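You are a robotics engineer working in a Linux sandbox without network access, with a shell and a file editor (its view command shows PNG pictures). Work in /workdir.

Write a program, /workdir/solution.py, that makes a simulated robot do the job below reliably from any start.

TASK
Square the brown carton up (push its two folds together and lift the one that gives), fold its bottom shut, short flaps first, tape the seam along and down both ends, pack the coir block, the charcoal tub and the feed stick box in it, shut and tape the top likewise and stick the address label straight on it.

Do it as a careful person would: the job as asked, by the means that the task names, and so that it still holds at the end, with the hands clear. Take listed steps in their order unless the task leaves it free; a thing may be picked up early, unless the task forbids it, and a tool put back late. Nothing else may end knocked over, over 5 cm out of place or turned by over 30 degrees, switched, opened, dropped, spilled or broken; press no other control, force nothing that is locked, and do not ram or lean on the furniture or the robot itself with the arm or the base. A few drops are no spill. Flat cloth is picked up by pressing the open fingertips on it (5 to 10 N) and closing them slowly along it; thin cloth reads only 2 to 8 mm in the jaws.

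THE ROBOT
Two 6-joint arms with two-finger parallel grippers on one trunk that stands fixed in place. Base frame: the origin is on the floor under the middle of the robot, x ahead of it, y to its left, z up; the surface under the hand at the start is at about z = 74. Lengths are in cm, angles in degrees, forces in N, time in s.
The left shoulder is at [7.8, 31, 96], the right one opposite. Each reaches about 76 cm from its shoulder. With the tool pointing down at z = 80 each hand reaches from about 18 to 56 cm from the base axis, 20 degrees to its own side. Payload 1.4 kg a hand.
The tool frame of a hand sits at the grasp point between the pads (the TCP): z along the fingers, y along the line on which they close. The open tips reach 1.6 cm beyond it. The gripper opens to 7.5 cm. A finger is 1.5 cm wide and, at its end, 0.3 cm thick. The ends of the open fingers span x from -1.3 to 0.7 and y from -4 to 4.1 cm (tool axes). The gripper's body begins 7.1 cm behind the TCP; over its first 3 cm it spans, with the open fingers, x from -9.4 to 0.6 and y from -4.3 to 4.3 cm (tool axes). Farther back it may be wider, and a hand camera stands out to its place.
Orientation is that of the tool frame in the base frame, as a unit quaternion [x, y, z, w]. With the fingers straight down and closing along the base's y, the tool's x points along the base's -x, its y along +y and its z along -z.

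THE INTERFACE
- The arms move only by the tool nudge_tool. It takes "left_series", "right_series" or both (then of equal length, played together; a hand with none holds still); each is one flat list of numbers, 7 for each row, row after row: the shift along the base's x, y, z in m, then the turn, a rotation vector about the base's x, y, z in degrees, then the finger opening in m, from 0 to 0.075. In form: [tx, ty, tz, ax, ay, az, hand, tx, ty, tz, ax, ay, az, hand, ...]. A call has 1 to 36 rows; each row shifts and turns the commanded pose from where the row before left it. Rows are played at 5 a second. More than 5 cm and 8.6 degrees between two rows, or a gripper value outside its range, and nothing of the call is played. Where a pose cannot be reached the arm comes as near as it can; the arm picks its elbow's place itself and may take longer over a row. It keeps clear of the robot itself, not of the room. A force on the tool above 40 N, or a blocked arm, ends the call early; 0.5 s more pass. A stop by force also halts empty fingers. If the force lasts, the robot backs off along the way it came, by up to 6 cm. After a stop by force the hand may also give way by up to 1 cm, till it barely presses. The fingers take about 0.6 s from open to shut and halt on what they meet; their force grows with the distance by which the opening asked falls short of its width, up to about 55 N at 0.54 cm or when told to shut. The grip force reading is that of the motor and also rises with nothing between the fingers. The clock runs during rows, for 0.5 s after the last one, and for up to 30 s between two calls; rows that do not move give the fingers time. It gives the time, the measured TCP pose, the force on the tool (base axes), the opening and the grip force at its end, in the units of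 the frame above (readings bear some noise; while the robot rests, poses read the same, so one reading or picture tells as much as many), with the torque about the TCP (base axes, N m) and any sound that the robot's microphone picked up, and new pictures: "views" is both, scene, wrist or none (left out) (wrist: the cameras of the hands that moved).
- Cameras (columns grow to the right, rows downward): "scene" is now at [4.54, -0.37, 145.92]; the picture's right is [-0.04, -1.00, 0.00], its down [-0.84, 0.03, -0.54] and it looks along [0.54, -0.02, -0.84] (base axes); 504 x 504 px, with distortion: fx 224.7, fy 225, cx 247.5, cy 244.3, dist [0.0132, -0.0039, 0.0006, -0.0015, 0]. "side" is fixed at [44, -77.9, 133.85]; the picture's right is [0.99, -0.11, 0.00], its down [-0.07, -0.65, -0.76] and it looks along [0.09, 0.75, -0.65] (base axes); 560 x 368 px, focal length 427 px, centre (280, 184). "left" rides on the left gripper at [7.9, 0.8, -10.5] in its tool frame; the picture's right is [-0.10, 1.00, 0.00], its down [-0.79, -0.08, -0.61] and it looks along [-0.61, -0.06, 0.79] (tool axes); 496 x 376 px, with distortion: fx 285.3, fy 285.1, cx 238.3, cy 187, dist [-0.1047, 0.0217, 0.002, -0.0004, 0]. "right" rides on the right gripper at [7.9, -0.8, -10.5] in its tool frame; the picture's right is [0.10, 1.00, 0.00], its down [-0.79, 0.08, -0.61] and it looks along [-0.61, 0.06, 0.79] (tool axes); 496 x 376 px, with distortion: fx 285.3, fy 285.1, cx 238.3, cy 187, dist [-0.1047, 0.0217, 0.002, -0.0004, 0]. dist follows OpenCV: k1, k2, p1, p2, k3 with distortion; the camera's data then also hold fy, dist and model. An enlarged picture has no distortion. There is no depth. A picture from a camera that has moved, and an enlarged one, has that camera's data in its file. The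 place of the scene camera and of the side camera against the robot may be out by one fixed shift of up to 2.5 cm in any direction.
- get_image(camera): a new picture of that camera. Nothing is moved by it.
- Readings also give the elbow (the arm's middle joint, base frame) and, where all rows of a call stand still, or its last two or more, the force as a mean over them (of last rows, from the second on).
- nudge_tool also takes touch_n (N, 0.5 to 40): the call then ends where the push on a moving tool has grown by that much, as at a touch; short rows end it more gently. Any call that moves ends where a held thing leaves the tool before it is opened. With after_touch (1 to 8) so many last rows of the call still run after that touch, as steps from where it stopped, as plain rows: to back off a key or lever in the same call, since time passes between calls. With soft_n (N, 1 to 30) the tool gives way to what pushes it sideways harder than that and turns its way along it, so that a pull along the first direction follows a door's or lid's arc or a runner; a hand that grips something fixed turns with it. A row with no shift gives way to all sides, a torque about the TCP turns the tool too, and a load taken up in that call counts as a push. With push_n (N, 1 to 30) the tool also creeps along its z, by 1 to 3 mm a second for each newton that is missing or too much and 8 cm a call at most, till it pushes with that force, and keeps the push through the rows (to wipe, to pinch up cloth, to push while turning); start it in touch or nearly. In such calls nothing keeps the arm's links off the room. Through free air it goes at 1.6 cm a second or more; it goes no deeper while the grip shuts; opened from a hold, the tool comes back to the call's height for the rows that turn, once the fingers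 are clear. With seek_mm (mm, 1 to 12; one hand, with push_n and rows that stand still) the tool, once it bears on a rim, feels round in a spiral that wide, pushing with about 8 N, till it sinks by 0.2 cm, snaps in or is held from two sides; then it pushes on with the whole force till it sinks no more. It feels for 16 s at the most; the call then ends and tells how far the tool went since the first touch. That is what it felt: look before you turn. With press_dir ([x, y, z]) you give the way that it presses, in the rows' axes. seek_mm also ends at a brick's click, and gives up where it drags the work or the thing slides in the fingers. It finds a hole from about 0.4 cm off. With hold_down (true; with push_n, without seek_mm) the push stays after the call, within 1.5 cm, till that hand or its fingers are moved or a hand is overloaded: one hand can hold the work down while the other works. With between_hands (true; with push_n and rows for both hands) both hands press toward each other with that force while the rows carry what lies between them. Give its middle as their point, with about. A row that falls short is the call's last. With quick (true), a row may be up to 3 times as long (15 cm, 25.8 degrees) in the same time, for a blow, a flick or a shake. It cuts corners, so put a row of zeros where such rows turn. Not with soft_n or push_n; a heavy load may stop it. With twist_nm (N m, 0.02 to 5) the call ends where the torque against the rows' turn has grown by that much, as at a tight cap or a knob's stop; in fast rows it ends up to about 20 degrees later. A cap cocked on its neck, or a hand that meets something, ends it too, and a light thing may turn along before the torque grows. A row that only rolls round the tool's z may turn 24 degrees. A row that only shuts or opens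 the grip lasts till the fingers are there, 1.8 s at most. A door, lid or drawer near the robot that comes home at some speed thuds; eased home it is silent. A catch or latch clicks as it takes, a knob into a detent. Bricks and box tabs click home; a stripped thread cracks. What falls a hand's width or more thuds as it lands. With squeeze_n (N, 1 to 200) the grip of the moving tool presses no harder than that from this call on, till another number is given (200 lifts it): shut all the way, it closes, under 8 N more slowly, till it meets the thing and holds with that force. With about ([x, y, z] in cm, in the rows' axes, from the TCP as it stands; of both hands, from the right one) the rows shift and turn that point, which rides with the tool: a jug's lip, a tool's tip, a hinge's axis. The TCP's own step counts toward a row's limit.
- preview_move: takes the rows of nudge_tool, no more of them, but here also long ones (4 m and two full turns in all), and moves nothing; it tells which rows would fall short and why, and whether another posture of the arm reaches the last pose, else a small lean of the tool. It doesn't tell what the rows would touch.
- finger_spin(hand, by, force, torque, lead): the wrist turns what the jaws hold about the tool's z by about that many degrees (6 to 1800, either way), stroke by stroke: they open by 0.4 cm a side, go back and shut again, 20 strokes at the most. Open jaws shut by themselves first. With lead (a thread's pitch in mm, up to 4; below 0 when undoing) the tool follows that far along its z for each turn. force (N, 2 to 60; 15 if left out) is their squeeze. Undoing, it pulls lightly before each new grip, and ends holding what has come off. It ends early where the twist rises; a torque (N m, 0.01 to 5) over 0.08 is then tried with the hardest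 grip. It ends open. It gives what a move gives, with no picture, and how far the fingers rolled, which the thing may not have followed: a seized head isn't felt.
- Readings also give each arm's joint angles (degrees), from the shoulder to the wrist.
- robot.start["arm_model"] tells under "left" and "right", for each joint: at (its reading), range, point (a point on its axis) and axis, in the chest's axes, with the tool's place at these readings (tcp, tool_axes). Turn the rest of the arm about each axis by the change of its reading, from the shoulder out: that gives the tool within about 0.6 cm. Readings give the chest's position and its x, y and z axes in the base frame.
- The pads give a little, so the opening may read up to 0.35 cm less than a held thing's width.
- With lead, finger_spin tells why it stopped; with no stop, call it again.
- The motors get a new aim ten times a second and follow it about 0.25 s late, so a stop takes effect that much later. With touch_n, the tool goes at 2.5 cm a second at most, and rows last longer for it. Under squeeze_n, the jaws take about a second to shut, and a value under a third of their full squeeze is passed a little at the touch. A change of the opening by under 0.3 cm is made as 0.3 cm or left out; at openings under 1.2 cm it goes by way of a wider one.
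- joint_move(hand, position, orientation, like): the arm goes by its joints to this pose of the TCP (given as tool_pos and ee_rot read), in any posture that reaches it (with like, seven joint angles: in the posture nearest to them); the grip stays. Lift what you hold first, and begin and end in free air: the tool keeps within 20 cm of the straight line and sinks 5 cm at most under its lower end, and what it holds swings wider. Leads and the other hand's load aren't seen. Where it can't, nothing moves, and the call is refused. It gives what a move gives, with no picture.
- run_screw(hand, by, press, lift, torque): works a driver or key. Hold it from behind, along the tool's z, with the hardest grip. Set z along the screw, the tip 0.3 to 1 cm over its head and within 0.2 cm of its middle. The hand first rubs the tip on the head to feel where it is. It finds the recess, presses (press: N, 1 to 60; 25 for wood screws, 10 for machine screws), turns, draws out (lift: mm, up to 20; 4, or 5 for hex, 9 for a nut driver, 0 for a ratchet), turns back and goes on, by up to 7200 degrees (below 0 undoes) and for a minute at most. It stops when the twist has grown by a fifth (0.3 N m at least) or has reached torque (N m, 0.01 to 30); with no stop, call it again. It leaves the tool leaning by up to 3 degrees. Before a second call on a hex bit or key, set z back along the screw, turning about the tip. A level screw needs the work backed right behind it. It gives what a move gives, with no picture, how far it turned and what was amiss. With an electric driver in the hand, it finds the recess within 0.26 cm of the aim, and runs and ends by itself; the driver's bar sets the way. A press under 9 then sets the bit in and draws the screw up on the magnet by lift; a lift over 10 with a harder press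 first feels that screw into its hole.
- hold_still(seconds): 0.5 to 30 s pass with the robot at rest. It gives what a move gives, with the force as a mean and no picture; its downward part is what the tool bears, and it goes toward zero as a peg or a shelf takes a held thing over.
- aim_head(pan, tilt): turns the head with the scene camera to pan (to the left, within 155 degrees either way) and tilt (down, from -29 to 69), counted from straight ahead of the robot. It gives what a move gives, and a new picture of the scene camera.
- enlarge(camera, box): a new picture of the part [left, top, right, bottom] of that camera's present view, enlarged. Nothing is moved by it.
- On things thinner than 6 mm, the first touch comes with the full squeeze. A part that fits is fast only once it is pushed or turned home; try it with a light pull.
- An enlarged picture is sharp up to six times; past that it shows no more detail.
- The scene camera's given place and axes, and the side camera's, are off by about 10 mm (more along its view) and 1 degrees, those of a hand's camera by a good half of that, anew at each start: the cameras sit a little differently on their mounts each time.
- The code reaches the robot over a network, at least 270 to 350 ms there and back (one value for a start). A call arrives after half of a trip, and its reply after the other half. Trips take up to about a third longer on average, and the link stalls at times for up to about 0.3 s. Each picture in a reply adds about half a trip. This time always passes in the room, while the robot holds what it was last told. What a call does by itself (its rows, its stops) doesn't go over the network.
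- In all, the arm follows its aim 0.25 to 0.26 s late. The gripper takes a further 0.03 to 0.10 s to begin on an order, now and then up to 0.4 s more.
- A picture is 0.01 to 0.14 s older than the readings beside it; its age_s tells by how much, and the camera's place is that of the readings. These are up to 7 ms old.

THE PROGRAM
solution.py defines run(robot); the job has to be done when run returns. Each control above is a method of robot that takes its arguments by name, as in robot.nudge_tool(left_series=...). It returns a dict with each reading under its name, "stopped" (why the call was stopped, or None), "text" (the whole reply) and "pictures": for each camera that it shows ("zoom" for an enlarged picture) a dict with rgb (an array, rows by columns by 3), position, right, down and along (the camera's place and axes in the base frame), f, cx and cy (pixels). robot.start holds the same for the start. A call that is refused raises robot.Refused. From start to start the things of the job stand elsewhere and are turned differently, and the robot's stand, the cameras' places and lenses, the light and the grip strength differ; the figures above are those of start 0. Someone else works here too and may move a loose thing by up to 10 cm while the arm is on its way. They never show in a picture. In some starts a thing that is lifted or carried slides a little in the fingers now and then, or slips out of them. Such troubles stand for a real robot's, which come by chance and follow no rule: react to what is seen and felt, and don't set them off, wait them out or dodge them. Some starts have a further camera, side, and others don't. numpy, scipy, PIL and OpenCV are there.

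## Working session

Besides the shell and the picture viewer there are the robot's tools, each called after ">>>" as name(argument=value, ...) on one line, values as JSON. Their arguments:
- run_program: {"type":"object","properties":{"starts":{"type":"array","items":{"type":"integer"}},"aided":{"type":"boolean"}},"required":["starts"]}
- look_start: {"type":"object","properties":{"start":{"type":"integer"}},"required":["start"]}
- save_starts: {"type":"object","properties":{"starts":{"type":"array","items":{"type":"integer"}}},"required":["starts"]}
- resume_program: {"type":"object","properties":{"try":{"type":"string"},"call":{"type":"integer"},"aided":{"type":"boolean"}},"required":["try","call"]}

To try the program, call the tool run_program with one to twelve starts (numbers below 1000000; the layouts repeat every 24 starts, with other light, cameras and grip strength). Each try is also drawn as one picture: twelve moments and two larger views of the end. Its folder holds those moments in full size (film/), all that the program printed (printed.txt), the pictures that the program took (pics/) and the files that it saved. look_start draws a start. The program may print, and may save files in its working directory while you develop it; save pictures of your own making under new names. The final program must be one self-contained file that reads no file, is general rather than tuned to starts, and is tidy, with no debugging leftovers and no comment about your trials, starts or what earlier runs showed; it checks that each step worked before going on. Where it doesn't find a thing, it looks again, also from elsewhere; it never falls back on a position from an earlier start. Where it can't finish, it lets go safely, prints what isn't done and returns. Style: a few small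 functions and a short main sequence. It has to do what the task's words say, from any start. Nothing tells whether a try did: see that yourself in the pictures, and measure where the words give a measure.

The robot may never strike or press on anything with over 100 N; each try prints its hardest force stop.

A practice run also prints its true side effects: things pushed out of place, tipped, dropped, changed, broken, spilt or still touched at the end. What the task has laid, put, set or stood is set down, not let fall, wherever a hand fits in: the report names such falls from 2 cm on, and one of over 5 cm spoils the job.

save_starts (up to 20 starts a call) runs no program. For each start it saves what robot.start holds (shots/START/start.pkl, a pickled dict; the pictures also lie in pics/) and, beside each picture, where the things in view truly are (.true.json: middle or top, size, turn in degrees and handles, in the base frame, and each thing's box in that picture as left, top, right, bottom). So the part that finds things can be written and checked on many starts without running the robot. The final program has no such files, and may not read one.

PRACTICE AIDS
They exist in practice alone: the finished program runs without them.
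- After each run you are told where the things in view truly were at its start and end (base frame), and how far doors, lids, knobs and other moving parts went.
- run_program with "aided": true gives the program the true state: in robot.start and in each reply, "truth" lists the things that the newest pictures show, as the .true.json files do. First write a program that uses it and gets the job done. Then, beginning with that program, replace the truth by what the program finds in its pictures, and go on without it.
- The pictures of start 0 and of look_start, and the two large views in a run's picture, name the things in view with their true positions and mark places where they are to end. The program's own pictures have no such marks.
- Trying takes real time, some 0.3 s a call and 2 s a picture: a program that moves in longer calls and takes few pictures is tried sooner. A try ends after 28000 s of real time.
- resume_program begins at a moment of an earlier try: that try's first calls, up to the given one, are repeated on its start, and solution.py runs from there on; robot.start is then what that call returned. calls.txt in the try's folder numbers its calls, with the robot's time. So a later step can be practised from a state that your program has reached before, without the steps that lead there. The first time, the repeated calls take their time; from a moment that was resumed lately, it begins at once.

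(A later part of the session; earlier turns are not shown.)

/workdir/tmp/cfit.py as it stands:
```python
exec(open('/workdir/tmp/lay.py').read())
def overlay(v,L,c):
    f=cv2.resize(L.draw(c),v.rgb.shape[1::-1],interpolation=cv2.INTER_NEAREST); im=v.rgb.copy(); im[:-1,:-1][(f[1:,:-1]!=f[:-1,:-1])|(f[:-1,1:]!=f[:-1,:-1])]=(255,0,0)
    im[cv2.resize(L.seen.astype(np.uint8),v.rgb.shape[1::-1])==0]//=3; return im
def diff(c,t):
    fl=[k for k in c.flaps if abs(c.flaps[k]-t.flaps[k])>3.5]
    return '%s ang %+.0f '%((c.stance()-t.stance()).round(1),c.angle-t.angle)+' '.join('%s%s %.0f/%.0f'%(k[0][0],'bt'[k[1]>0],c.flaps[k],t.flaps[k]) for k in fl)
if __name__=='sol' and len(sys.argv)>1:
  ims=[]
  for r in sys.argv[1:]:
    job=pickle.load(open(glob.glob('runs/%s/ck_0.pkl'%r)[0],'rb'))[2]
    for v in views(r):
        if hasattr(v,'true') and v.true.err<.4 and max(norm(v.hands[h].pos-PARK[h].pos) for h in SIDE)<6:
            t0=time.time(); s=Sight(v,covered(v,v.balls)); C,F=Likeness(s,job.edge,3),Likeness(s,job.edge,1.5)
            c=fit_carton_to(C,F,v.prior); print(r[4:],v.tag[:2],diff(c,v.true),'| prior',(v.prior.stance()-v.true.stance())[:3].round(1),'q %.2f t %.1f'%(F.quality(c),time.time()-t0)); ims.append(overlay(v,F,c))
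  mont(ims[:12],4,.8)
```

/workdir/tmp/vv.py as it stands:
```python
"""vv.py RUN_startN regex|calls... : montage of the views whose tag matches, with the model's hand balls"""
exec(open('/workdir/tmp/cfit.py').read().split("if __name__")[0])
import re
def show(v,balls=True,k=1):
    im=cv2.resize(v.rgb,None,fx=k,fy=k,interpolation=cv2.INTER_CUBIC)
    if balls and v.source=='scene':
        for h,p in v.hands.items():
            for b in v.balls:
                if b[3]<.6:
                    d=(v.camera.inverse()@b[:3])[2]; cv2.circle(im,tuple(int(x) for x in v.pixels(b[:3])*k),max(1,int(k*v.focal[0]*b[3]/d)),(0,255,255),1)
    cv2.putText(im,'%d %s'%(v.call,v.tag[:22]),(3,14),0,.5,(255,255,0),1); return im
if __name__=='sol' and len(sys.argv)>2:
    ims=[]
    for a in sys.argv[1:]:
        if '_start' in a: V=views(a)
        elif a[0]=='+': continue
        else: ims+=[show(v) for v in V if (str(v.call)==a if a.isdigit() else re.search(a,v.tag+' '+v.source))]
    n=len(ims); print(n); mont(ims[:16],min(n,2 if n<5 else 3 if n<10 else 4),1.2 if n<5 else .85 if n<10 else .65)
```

```bash
cd /workdir; for r in "/#274 /,/#288 /" "/#350 /,/#356 /" "/#622 /,/#634 /" "/#768 /,/#780 /"; do sed -n "${r}p" runs/092_start107/trace.txt | grep "  roll \[\|centre" | grep -v '#' | sed 's/  */ /g'; echo; done;  grep -A40 -m1 up_first_wall runs/092_start108/trace.txt | grep "  roll \[\|  centre" | sed 's/  */ /g'; python tmp/vv.py 092_start107 275 287 289 623 634 769
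```

```text
 roll [-15. 2.5 -25. 0. 0. ] -> [ 0.1 -15.2 2.6] F[ 0. 0. -4.] .
 centre -1.30
 roll [-15. -4.8 -25. 0. 0. ] -> [ 0. -15.2 -4.5] F[-1. -0. -3.] .
 roll [-12.5 -4.8 -25. 5. 0. ] -> [ 0.2 -12.3 -4.7] F[-1. -8. -3.] .
 roll [-12.3 -3.2 -25. 4.2 0. ] -> [ 0.1 -12.3 -3.4] F[-1. -3. -6.] r
 roll [-12.3 -2.5 -25. 4.2 0. ] -> [ 0.1 -12.3 -2.7] F[ 1. -4. -6.] .
 roll [-12.3 -1.8 -25. 4.2 0. ] -> [ 0.1 -12.3 -2. ] F[-0. -4. -6.] .
 roll [-12.3 -1.1 -25. 4.2 0. ] -> [ 0.1 -12.3 -1.3] F[ 1. -4. -6.] .
 roll [-12.3 -0.4 -25. 4.2 0. ] -> [ 0.1 -12.3 -0.5] F[-0. -3. -6.] .
 roll [-12.3 0.3 -25. 4.2 0. ] -> [ 0.1 -12.2 0.2] F[ 0. -4. -7.] .
 roll [-12.3 1. -25. 4.2 0. ] -> [ 0.1 -11.8 1.2] F[ 1. -5. -4.] Sr
 roll [-12.3 1.7 -25. 4.2 0. ] -> [-0.5 -9.2 3. ] F[-1. -1. -5.] .
 roll [-11.3 1.2 -25. 1. -7. ] -> [ -0.3 -10.8 0.6] F[-0. -0. -2.] .
 centre 0.20

 roll [-15. 2.5 -25. 0. 0. ] -> [ 0.1 -15.3 2.5] F[-1. 3. -5.] .
 centre -1.30
 roll [-15. -4.8 -25. 0. 0. ] -> [ 0.1 -15.1 -4.7] F[-1. -0. -3.] .
 roll [-12.5 -4.8 -25. 5. 0. ] -> [ 0.3 -12.6 -4.8] F[-0. -9. -4.] .
 roll [-12.6 -3.2 -25. 4.2 0. ] -> [ 0.1 -12.6 -3.3] F[ 0. -4. -5.] .

 roll [-15. 2.5 -25. 0. 0. ] -> [ 0. -15.3 2.8] F[ 0. 1. -4.] .
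 centre -1.00
 roll [-15. -4.8 -25. 0. 0. ] -> [ -0.1 -15.2 -4.6] F[-1. -1. -2.] .
 roll [-12.5 -4.8 -25. 5. 0. ] -> [ 0.1 -12.2 -4.6] F[-2. 1. -5.] r
 roll [-12.2 -3.2 -25. 4.2 0. ] -> [ 0.2 -12.2 -3.2] F[-0. -6. -4.] .
 roll [-12.2 -2.5 -25. 4.2 0. ] -> [ 0.2 -12.2 -2.5] F[ 0. -3. -5.] .
 roll [-12.2 -1.8 -25. 4.2 0. ] -> [ 0.2 -12.2 -1.8] F[-1. -4. -5.] .
 roll [-12.2 -1.1 -25. 4.2 0. ] -> [ 0.3 -12.2 -1. ] F[-0. -3. -5.] .
 roll [-12.2 -0.4 -25. 4.2 0. ] -> [ 0.2 -12.1 -0.3] F[-2. 4. -6.] .
 roll [-12.2 0.3 -25. 4.2 0. ] -> [ 0.2 -12. 0.4] F[-1. -3. -5.] .
 roll [-12.2 1. -25. 4.2 0. ] -> [-0.2 -9.6 2.2] F[ 1. -1. -4.] Sr
 roll [-11.2 1.2 -25. 1. -7. ] -> [ -0.5 -10.2 1.2] F[ 1. -3. 1.] .
 centre -0.05
 roll [ -8. 1.2 -12. 1. -10. ] -> [-0.3 -7. 0.9] F[-1. -1. 4.] r
 centre 0.15
 roll [ -4. 1.2 0. 1. -10. ] -> [-0.5 -2.8 0.6] F[-1. -2. 4.] rr
 centre -0.05
 roll [ 0. 1.2 0. 1. -10. ] -> [-0.3 0.7 0.6] F[-0. -2. 6.] r
 centre 0.10
 roll [ 4. 1.2 20. 1. -10. ] -> [-0.5 4.6 0.3] F[0. 0. 3.] rr
 centre -0.05
 roll [ 8.5 0.5 45. 1. -6. ] -> [-0.2 8.9 -0. ] F[ 0. -1. 2.] rr
 roll [ 9.2 0.5 45. 1. -6. ] -> [-0.3 9.5 -0. ] F[-1. -2. 0.] .
 roll [ 9.9 0.5 45. 1. -6. ] -> [-0.2 10.2 -0. ] F[-1. -1. -1.] r
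 roll [10.6 0.5 45. 1. -6. ] -> [-0.2 11. -0.1] F[-1. -1. -0.] .
 roll [11.3 0.5 45. 1. -6. ] -> [-0.5 12.9 -1.3] F[-1. 1. -3.] .
 roll [12.1 -1.7 53. -1. 0. ] -> [ 0.2 12.6 -1.7] F[-1. 0. -2.] .
 roll [12.1 -3.7 53. -4.5 0. ] -> [ 0.3 12.4 -3.5] F[-1. 5. -2.] r
 roll [12.1 -5.3 53. -4.5 0. ] -> [ 0.3 12.4 -5.3] F[ 1. 5. -3.] r
 roll [12.1 -5.3 35. -4.5 0. ] -> [ 0.7 12.6 -5. ] F[-1. 5. -5.] S
 roll [14.6 -5.3 35. 0. 0. ] -> [-0. 14.5 -5.1] F[-1. -0. -4.] .
 roll [-15. 2.5 -25. 0. 0. ] -> [ 0.1 -15.3 2.7] F[-1. 5. -5.] .
 centre -0.95
 roll [-15. -4.8 -25. 0. 0. ] -> [ 0.1 -15.1 -4.3] F[ 0. -2. -2.] .
 roll [-12.5 -4.8 -25. 5. 0. ] -> [ 0.2 -12.2 -4.5] F[ 0. -6. -3.] r
 roll [-12.2 -3.2 -25. 4.2 0. ] -> [ 0.2 -12.2 -3.2] F[ 0. -5. -5.] .
 roll [-12.2 -2.5 -25. 4.2 0. ] -> [ 0.3 -12.2 -2.5] F[-1. -3. -5.] .
 roll [-12.2 -1.8 -25. 4.2 0. ] -> [ 0.4 -12.2 -1.9] F[ 0. -5. -7.] .
 roll [-12.2 -1.1 -25. 4.2 0. ] -> [ 0.3 -12.1 -1.1] F[ 1. -4. -6.] .
 roll [-12.2 -0.4 -25. 4.2 0. ] -> [ 0.2 -12.1 -0.3] F[-0. -2. -5.] .
 roll [-12.2 0.3 -25. 4.2 0. ] -> [ 0.2 -12.1 0.4] F[ 0. -2. -5.] .
 roll [-12.2 1. -25. 4.2 0. ] -> [-0.2 -9.2 2.3] F[ 0. -3. -3.] Sr
 roll [-11.2 1.2 -25. 1. -7. ] -> [ -0.2 -10.2 1.1] F[-0. 2. -0.] .
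 centre 0.10
 roll [ -8. 1.2 -12. 1. -10. ] -> [-0.3 -7.1 0.9] F[ 2. -3. 5.] r
 centre -0.05
 roll [ -4. 1.2 0. 1. -10. ] -> [-0.3 -2.8 0.6] F[ 1. -3. 6.] rr
 centre 0.05
 roll [ 0. 1.2 0. 1. -10. ] -> [-0.3 0.7 0.5] F[ 1. -3. 7.] r
 centre -0.00
 roll [ 4. 1.2 20. 1. -10. ] -> [-0.5 4.7 0.2] F[-0. -1. 6.] rr
 centre -0.00
 roll [ 8.5 0.4 45. 1. -6. ] -> [ 0. 8.8 -0.1] F[-0. -0. -1.] rr
 roll [ 9.2 0.4 45. 1. -6. ] -> [-0.1 9.4 -0. ] F[-1. -1. -1.] .
 roll [ 9.9 0.4 45. 1. -6. ] -> [-0.1 10.1 -0.1] F[ 0. -0. 1.] r
 roll [10.6 0.4 45. 1. -6. ] -> [ 0. 10.9 -0.1] F[-1. -1. 1.] .
 roll [11.3 0.4 45. 1. -6. ] -> [-0.4 12.7 -1.3] F[-0. -0. -3.] .
 roll [12.1 -1.7 53. -1. 0. ] -> [ 0.5 12.6 -1.8] F[ 0. 2. -3.] .
 roll [12.1 -3.7 53. -4.5 0. ] -> [ 0.5 12.4 -3.6] F[-0. 6. -2.] r
 roll [12.1 -5.3 53. -4.5 0. ] -> [ 0.6 12.4 -5.3] F[-1. 6. -1.] r
 roll [12.1 -5.3 35. -4.5 0. ] -> [ 0.8 12.7 -4.9] F[ 1. 6. -7.] S
 roll [14.6 -5.3 35. 0. 0. ] -> [ 0.2 14.5 -5. ] F[-2. -2. -5.] .
 roll [-15. 2.5 -25. 0. 0. ] -> [ 0. -15.4 2.6] F[-0. 5. -5.] .
 centre -0.95
 roll [-15. -4.8 -25. 0. 0. ] -> [ -0.1 -15.3 -4.5] F[-1. 0. -3.] .
 roll [-12.5 -4.8 -25. 5. 0. ] -> [ 0.2 -12.1 -4.5] F[ 0. -7. -3.] r
 roll [-12.1 -3.2 -25. 4.2 0. ] -> [ 0.4 -12.1 -3.2] F[ 0. -7. -4.] r
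 roll [-12.1 -2.5 -25. 4.2 0. ] -> [ 0.4 -12.1 -2.5] F[ 1. -3. -6.] .
 roll [-12.1 -1.8 -25. 4.2 0. ] -> [ 0.5 -12. -1.7] F[-0. -3. -5.] .
 roll [-12.1 -1.1 -25. 4.2 0. ] -> [ 0.5 -12. -1.1] F[ 1. -4. -6.] .
 roll [-12.1 -0.4 -25. 4.2 0. ] -> [ 0.5 -12. -0.4] F[-1. -3. -6.] .
 roll [-12.1 0.3 -25. 4.2 0. ] -> [ 0.4 -11.9 0.5] F[ 0. -4. -4.] r
 roll [-12.1 1. -25. 4.2 0. ] -> [-0.2 -8.8 2.4] F[ 2. -3. -5.] r
 roll [-11.1 1.2 -25. 1. -7. ] -> [ -0.3 -10.5 1. ] F[-1. 3. -2.] .
 centre 0.05
 roll [ -8. 1.2 -12. 1. -10. ] -> [-0.2 -7.1 0.8] F[ 1. -4. 4.] r
 centre 0.10
 roll [ -4. 1.2 0. 1. -10. ] -> [-0.3 -2.8 0.5] F[ 1. -3. 5.] rr
 centre -0.00
 roll [ 0. 1.2 0. 1. -10. ] -> [-0.3 0.8 0.5] F[-0. -2. 7.] r
 centre -0.00
 roll [ 4. 1.2 20. 1. -10. ] -> [-0.3 4.7 0.2] F[ 2. -2. 5.] rr
 centre 0.10
 roll [ 8.5 0.4 45. 1. -6. ] -> [ 0. 8.9 -0.1] F[ 1. -0. 1.] rr
 roll [ 9.2 0.4 45. 1. -6. ] -> [-0. 9.4 -0.1] F[-2. -2. -1.] .
 roll [ 9.9 0.4 45. 1. -6. ] -> [-0. 10.1 -0.1] F[-2. -1. -1.] r
 roll [10.6 0.4 45. 1. -6. ] -> [ 0. 10.8 -0.1] F[ 1. -1. 2.] .
 roll [11.3 0.4 45. 1. -6. ] -> [-0. 11.6 -0.1] F[-2. -1. -0.] .
 roll [12. 0.4 45. 1. -6. ] -> [-0.4 13.6 -1.7] F[-1. -1. -4.] .
 roll [12.8 -1.7 53. -1. 0. ] -> [ 0.1 12.6 -1.4] F[-0. -0. -3.] .
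 roll [12.8 -3.7 53. -4.5 0. ] -> [ 0.2 12.4 -3.4] F[-1. 5. -2.] r
 roll [12.8 -5.3 53. -4.5 0. ] -> [ 0.3 12.4 -5. ] F[ 0. 4. -1.] .
 roll [12.8 -5.3 35. -4.5 0. ] -> [ 0.6 12.6 -4.9] F[ 2. 5. -5.] rS
 roll [15.3 -5.3 35. 0. 0. ] -> [ 0.2 15.1 -5.2] F[-1. -1. -5.] .

 roll [-15. 2.5 -25. 0. 0. ] -> [ 0. -15.4 2.6] F[-0. 5. -5.] .
 centre -0.95
 roll [-15. -4.8 -25. 0. 0. ] -> [ -0.1 -15.3 -4.5] F[-1. 0. -3.] .
 roll [-12.5 -4.8 -25. 5. 0. ] -> [ 0.2 -12.1 -4.5] F[ 0. -7. -3.] r
 roll [-12.1 -3.2 -25. 4.2 0. ] -> [ 0.4 -12.1 -3.2] F[ 0. -7. -4.] r
 roll [-12.1 -2.5 -25. 4.2 0. ] -> [ 0.4 -12.1 -2.5] F[ 1. -3. -6.] .
 roll [-12.1 -1.8 -25. 4.2 0. ] -> [ 0.5 -12. -1.7] F[-0. -3. -5.] .
 roll [-12.1 -1.1 -25. 4.2 0. ] -> [ 0.5 -12. -1.1] F[ 1. -4. -6.] .
 roll [-12.1 -0.4 -25. 4.2 0. ] -> [ 0.5 -12. -0.4] F[-1. -3. -6.] .
 roll [-12.1 0.3 -25. 4.2 0. ] -> [ 0.4 -11.9 0.5] F[ 0. -4. -4.] r
 roll [-12.1 1. -25. 4.2 0. ] -> [-0.2 -8.8 2.4] F[ 2. -3. -5.] r
 roll [-11.1 1.2 -25. 1. -7. ] -> [ -0.3 -10.5 1. ] F[-1. 3. -2.] .
 centre 0.05
 roll [ -8. 1.2 -12. 1. -10. ] -> [-0.2 -7.1 0.8] F[ 1. -4. 4.] r
 centre 0.10
 roll [ -4. 1.2 0. 1. -10. ] -> [-0.3 -2.8 0.5] F[ 1. -3. 5.] rr
 centre -0.00
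 roll [ 0. 1.2 0. 1. -10. ] -> [-0.3 0.8 0.5] F[-0. -2. 7.] r
 centre -0.00
 roll [ 4. 1.2 20. 1. -10. ] -> [-0.3 4.7 0.2] F[ 2. -2. 5.] rr
 centre 0.10
 roll [ 8.5 0.4 45. 1. -6. ] -> [ 0. 8.9 -0.1] F[ 1. -0. 1.] rr
 roll [ 9.2 0.4 45. 1. -6. ] -> [-0. 9.4 -0.1] F[-2. -2. -1.] .
 roll [ 9.9 0.4 45. 1. -6. ] -> [-0. 10.1 -0.1] F[-2. -1. -1.] r
 roll [10.6 0.4 45. 1. -6. ] -> [ 0. 10.8 -0.1] F[ 1. -1. 2.] .
 roll [11.3 0.4 45. 1. -6. ] -> [-0. 11.6 -0.1] F[-2. -1. -0.] .
 roll [12. 0.4 45. 1. -6. ] -> [-0.4 13.6 -1.7] F[-1. -1. -4.] .
 roll [12.8 -1.7 53. -1. 0. ] -> [ 0.1 12.6 -1.4] F[-0. -0. -3.] .
 roll [12.8 -3.7 53. -4.5 0. ] -> [ 0.2 12.4 -3.4] F[-1. 5. -2.] r
 roll [12.8 -5.3 53. -4.5 0. ] -> [ 0.3 12.4 -5. ] F[ 0. 4. -1.] .
 roll [12.8 -5.3 35. -4.5 0. ] -> [ 0.6 12.6 -4.9] F[ 2. 5. -5.] rS
 roll [15.3 -5.3 35. 0. 0. ] -> [ 0.2 15.1 -5.2] F[-1. -1. -5.] .

 roll [-15. 2.5 -25. 0. 0. ] -> [ 0.1 -15.1 2.5] F[ 0. -0. -5.] .
 centre -0.50
 roll [-15. -4.8 -25. 0. 0. ] -> [ 0.1 -15.1 -4.5] F[-1. -1. -2.] .
 roll [-12.5 -4.8 -25. 5. 0. ] -> [ 0.1 -12.4 -4.8] F[ 0. -8. -5.] r
 roll [-12.4 -3.2 -25. 4.2 0. ] -> [ 0.2 -12.5 -3.2] F[-0. -3. -6.] r
 roll [-12.5 -2.5 -25. 4.2 0. ] -> [ 0.1 -12.5 -2.5] F[ 1. -3. -6.] .
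 roll [-12.5 -1.8 -25. 4.2 0. ] -> [ 0.2 -12.4 -1.8] F[-0. -4. -6.] r
 roll [-12.5 -1.1 -25. 4.2 0. ] -> [ 0.2 -12.4 -1.2] F[-0. -4. -6.] .
 roll [-12.5 -0.4 -25. 4.2 0. ] -> [ 0.2 -12.4 -0.5] F[-1. -4. -7.] .
 roll [-12.5 0.3 -25. 4.2 0. ] -> [ 0.1 -11.8 0.6] F[-1. -4. -5.] .
 roll [-12.5 1. -25. 4.2 0. ] -> [-0.5 -9.2 2. ] F[ 0. 0. -6.] r
 roll [-11.5 1.2 -25. 1. -7. ] -> [ -0.4 -11. 0.6] F[-0. -0. -2.] .
 centre 0.00
 roll [ -8. 1.2 -12. 1. -10. ] -> [-0.6 -6.9 0.4] F[ 0. -4. 4.] r
 centre -0.30
6
```

View /workdir/tmp/a.png

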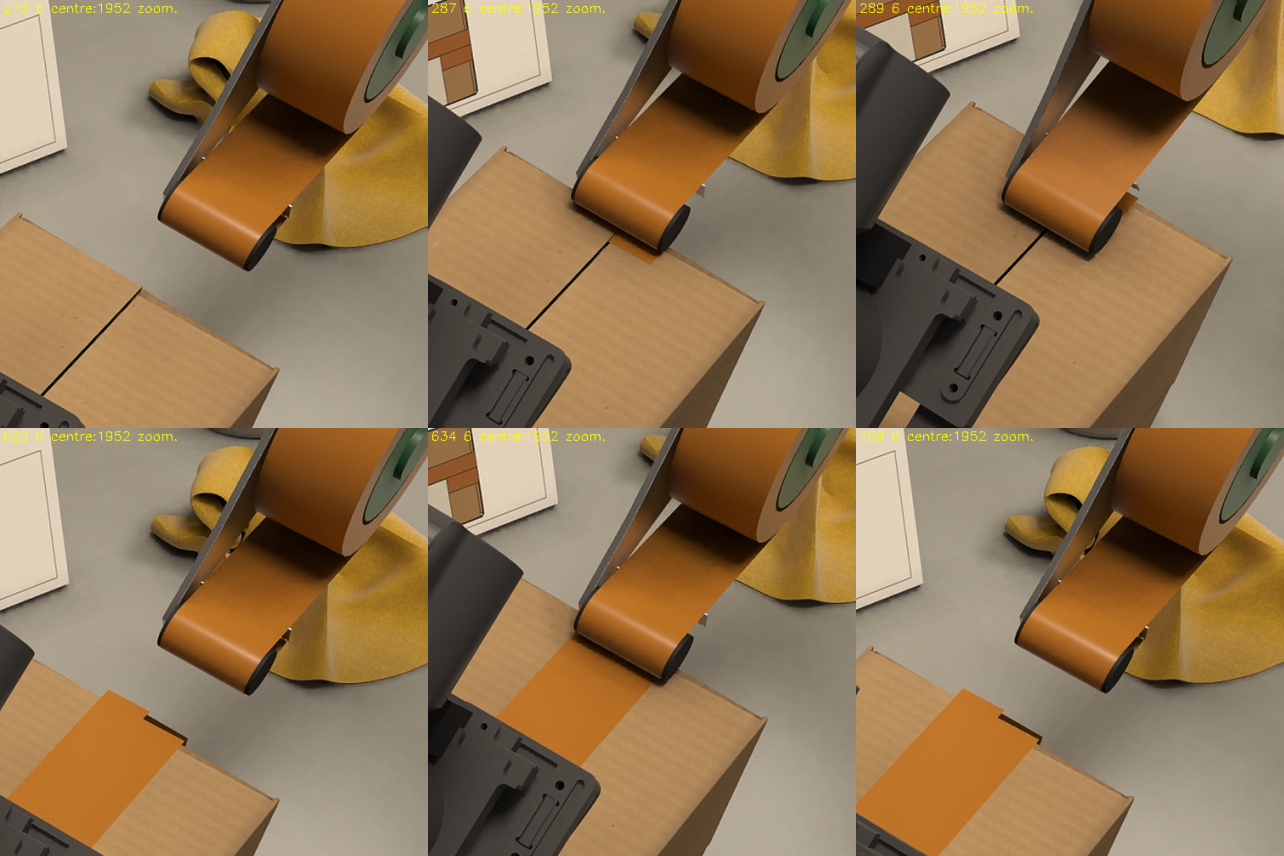

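```bash
cd /workdir; python tmp/vv.py 091_start95 jam 092_start104 jam 092_start107 jam; grep -h -B1 -A1 "push_flaps.*_mv2" runs/091_start95/trace.txt runs/092_start104/trace.txt runs/092_start108/trace.txt | grep -v "^--" | sed 's/  */ /g' | cut -c1-210 | awk 'NR<=5 || (NR>20 && NR<26) || (NR>40 && NR<46)'
```

```text
9
 C[ 45.3 -24.3 28.8 89.9] roll 0 z -0.1 ang 84 bb=-6 lb=23 rb=20
 #259 t827 push_flaps:1764 _mv2. L tip[ 42.1 -18.6 92.1] lag[0.4 0.1 1.8] F[-5. 12. 20.] w0.00 R tip[ 49.2 -29.2 92.3] lag[0.7 0.1 2.1] F[ 1. -10. 28.] w0.00
 C[ 45.7 -23.7 29. 90.1] roll -0 z -0.1 ang 87 bb=-6 fb=-5 lb=79 rb=74 ft=-2
 JAM [array([-5., 12., 20.]), array([ 1., -10., 28.])]
 #263 t831 push_flaps:1765 _mv2. L tip[ 40.6 -16. 95.9] lag[ 0. 0.2 -0.1] F[ 3. -5. 1.] w0.00 R tip[ 49.6 -31.7 96.1] lag[0.1 0.1 0.1] F[-6. 3. -2.] w0.00
 C[ 47.6 -24.6 27. 270.1] roll -0 z -0.1 ang 88 bb=90 lb=90 rb=90 lt=52 rt=56
 C[ 47.9 -24.4 28.8 270.1] roll -0 z -0.0 ang 88 bb=90 fb=90 lb=90 bt=38 ft=37 lt=90 rt=88
 #621 t2086 push_flaps:1764 _mv2. L tip[ 49. -21.5 84.3] lag[ 1. -2.1 3.9] F[-0. 2. 16.] w0.00 R tip[ 46.3 -26.8 84.4] lag[0.2 0.9 1.6] F[ 2. -7. 18.] w0.00
 C[ 48. -24.4 28.8 270. ] roll -0 z -0.0 ang 88 bb=90 fb=90 lb=90 rb=90 bt=90 ft=90 lt=90 rt=90
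 #622 t2088 push_flaps:1765 _mv2. L tip[ 51.6 -20. 89. ] lag[-0. 0.1 -0.1] F[-6. 4. 0.] w0.00 R tip[ 44. -28. 89.] lag[ 0.2 0.1 -0.2] F[ 4. -0. -0.] w0.00
 #223 t747 push_flaps:1769 _mv2. L tip[ 45.7 -21.4 96.7] lag[0.2 0. 0.1] F[-5. 4. -1.] w0.00 R tip[ 36.8 -27.8 96.9] lag[-0. 0.3 0.3] F[ 1. -0. 0.] w0.00
 C[ 41.1 -24.9 27.6 90. ] roll -0 z -0.1 ang 87 bb=49 fb=49 lb=90 rb=91
 C[ 42.2 -25.6 29.4 270. ] roll 0 z -0.0 ang 87 bb=90 lb=90 rb=90
 #432 t1400 push_flaps:1768 _mv2. L tip[ 39.7 -20.7 83.7] lag[ 0.8 -0.7 0.9] F[-1. -2. 3.] w0.00 R tip[ 45.2 -31.6 82.8] lag[ 0.7 -0.4 -0. ] F[-0. -1. 4.] w0.00
 C[ 42.2 -25.6 29.4 270. ] roll 0 z -0.0 ang 87 bb=90 lb=90 rb=90 lt=98 rt=108
```

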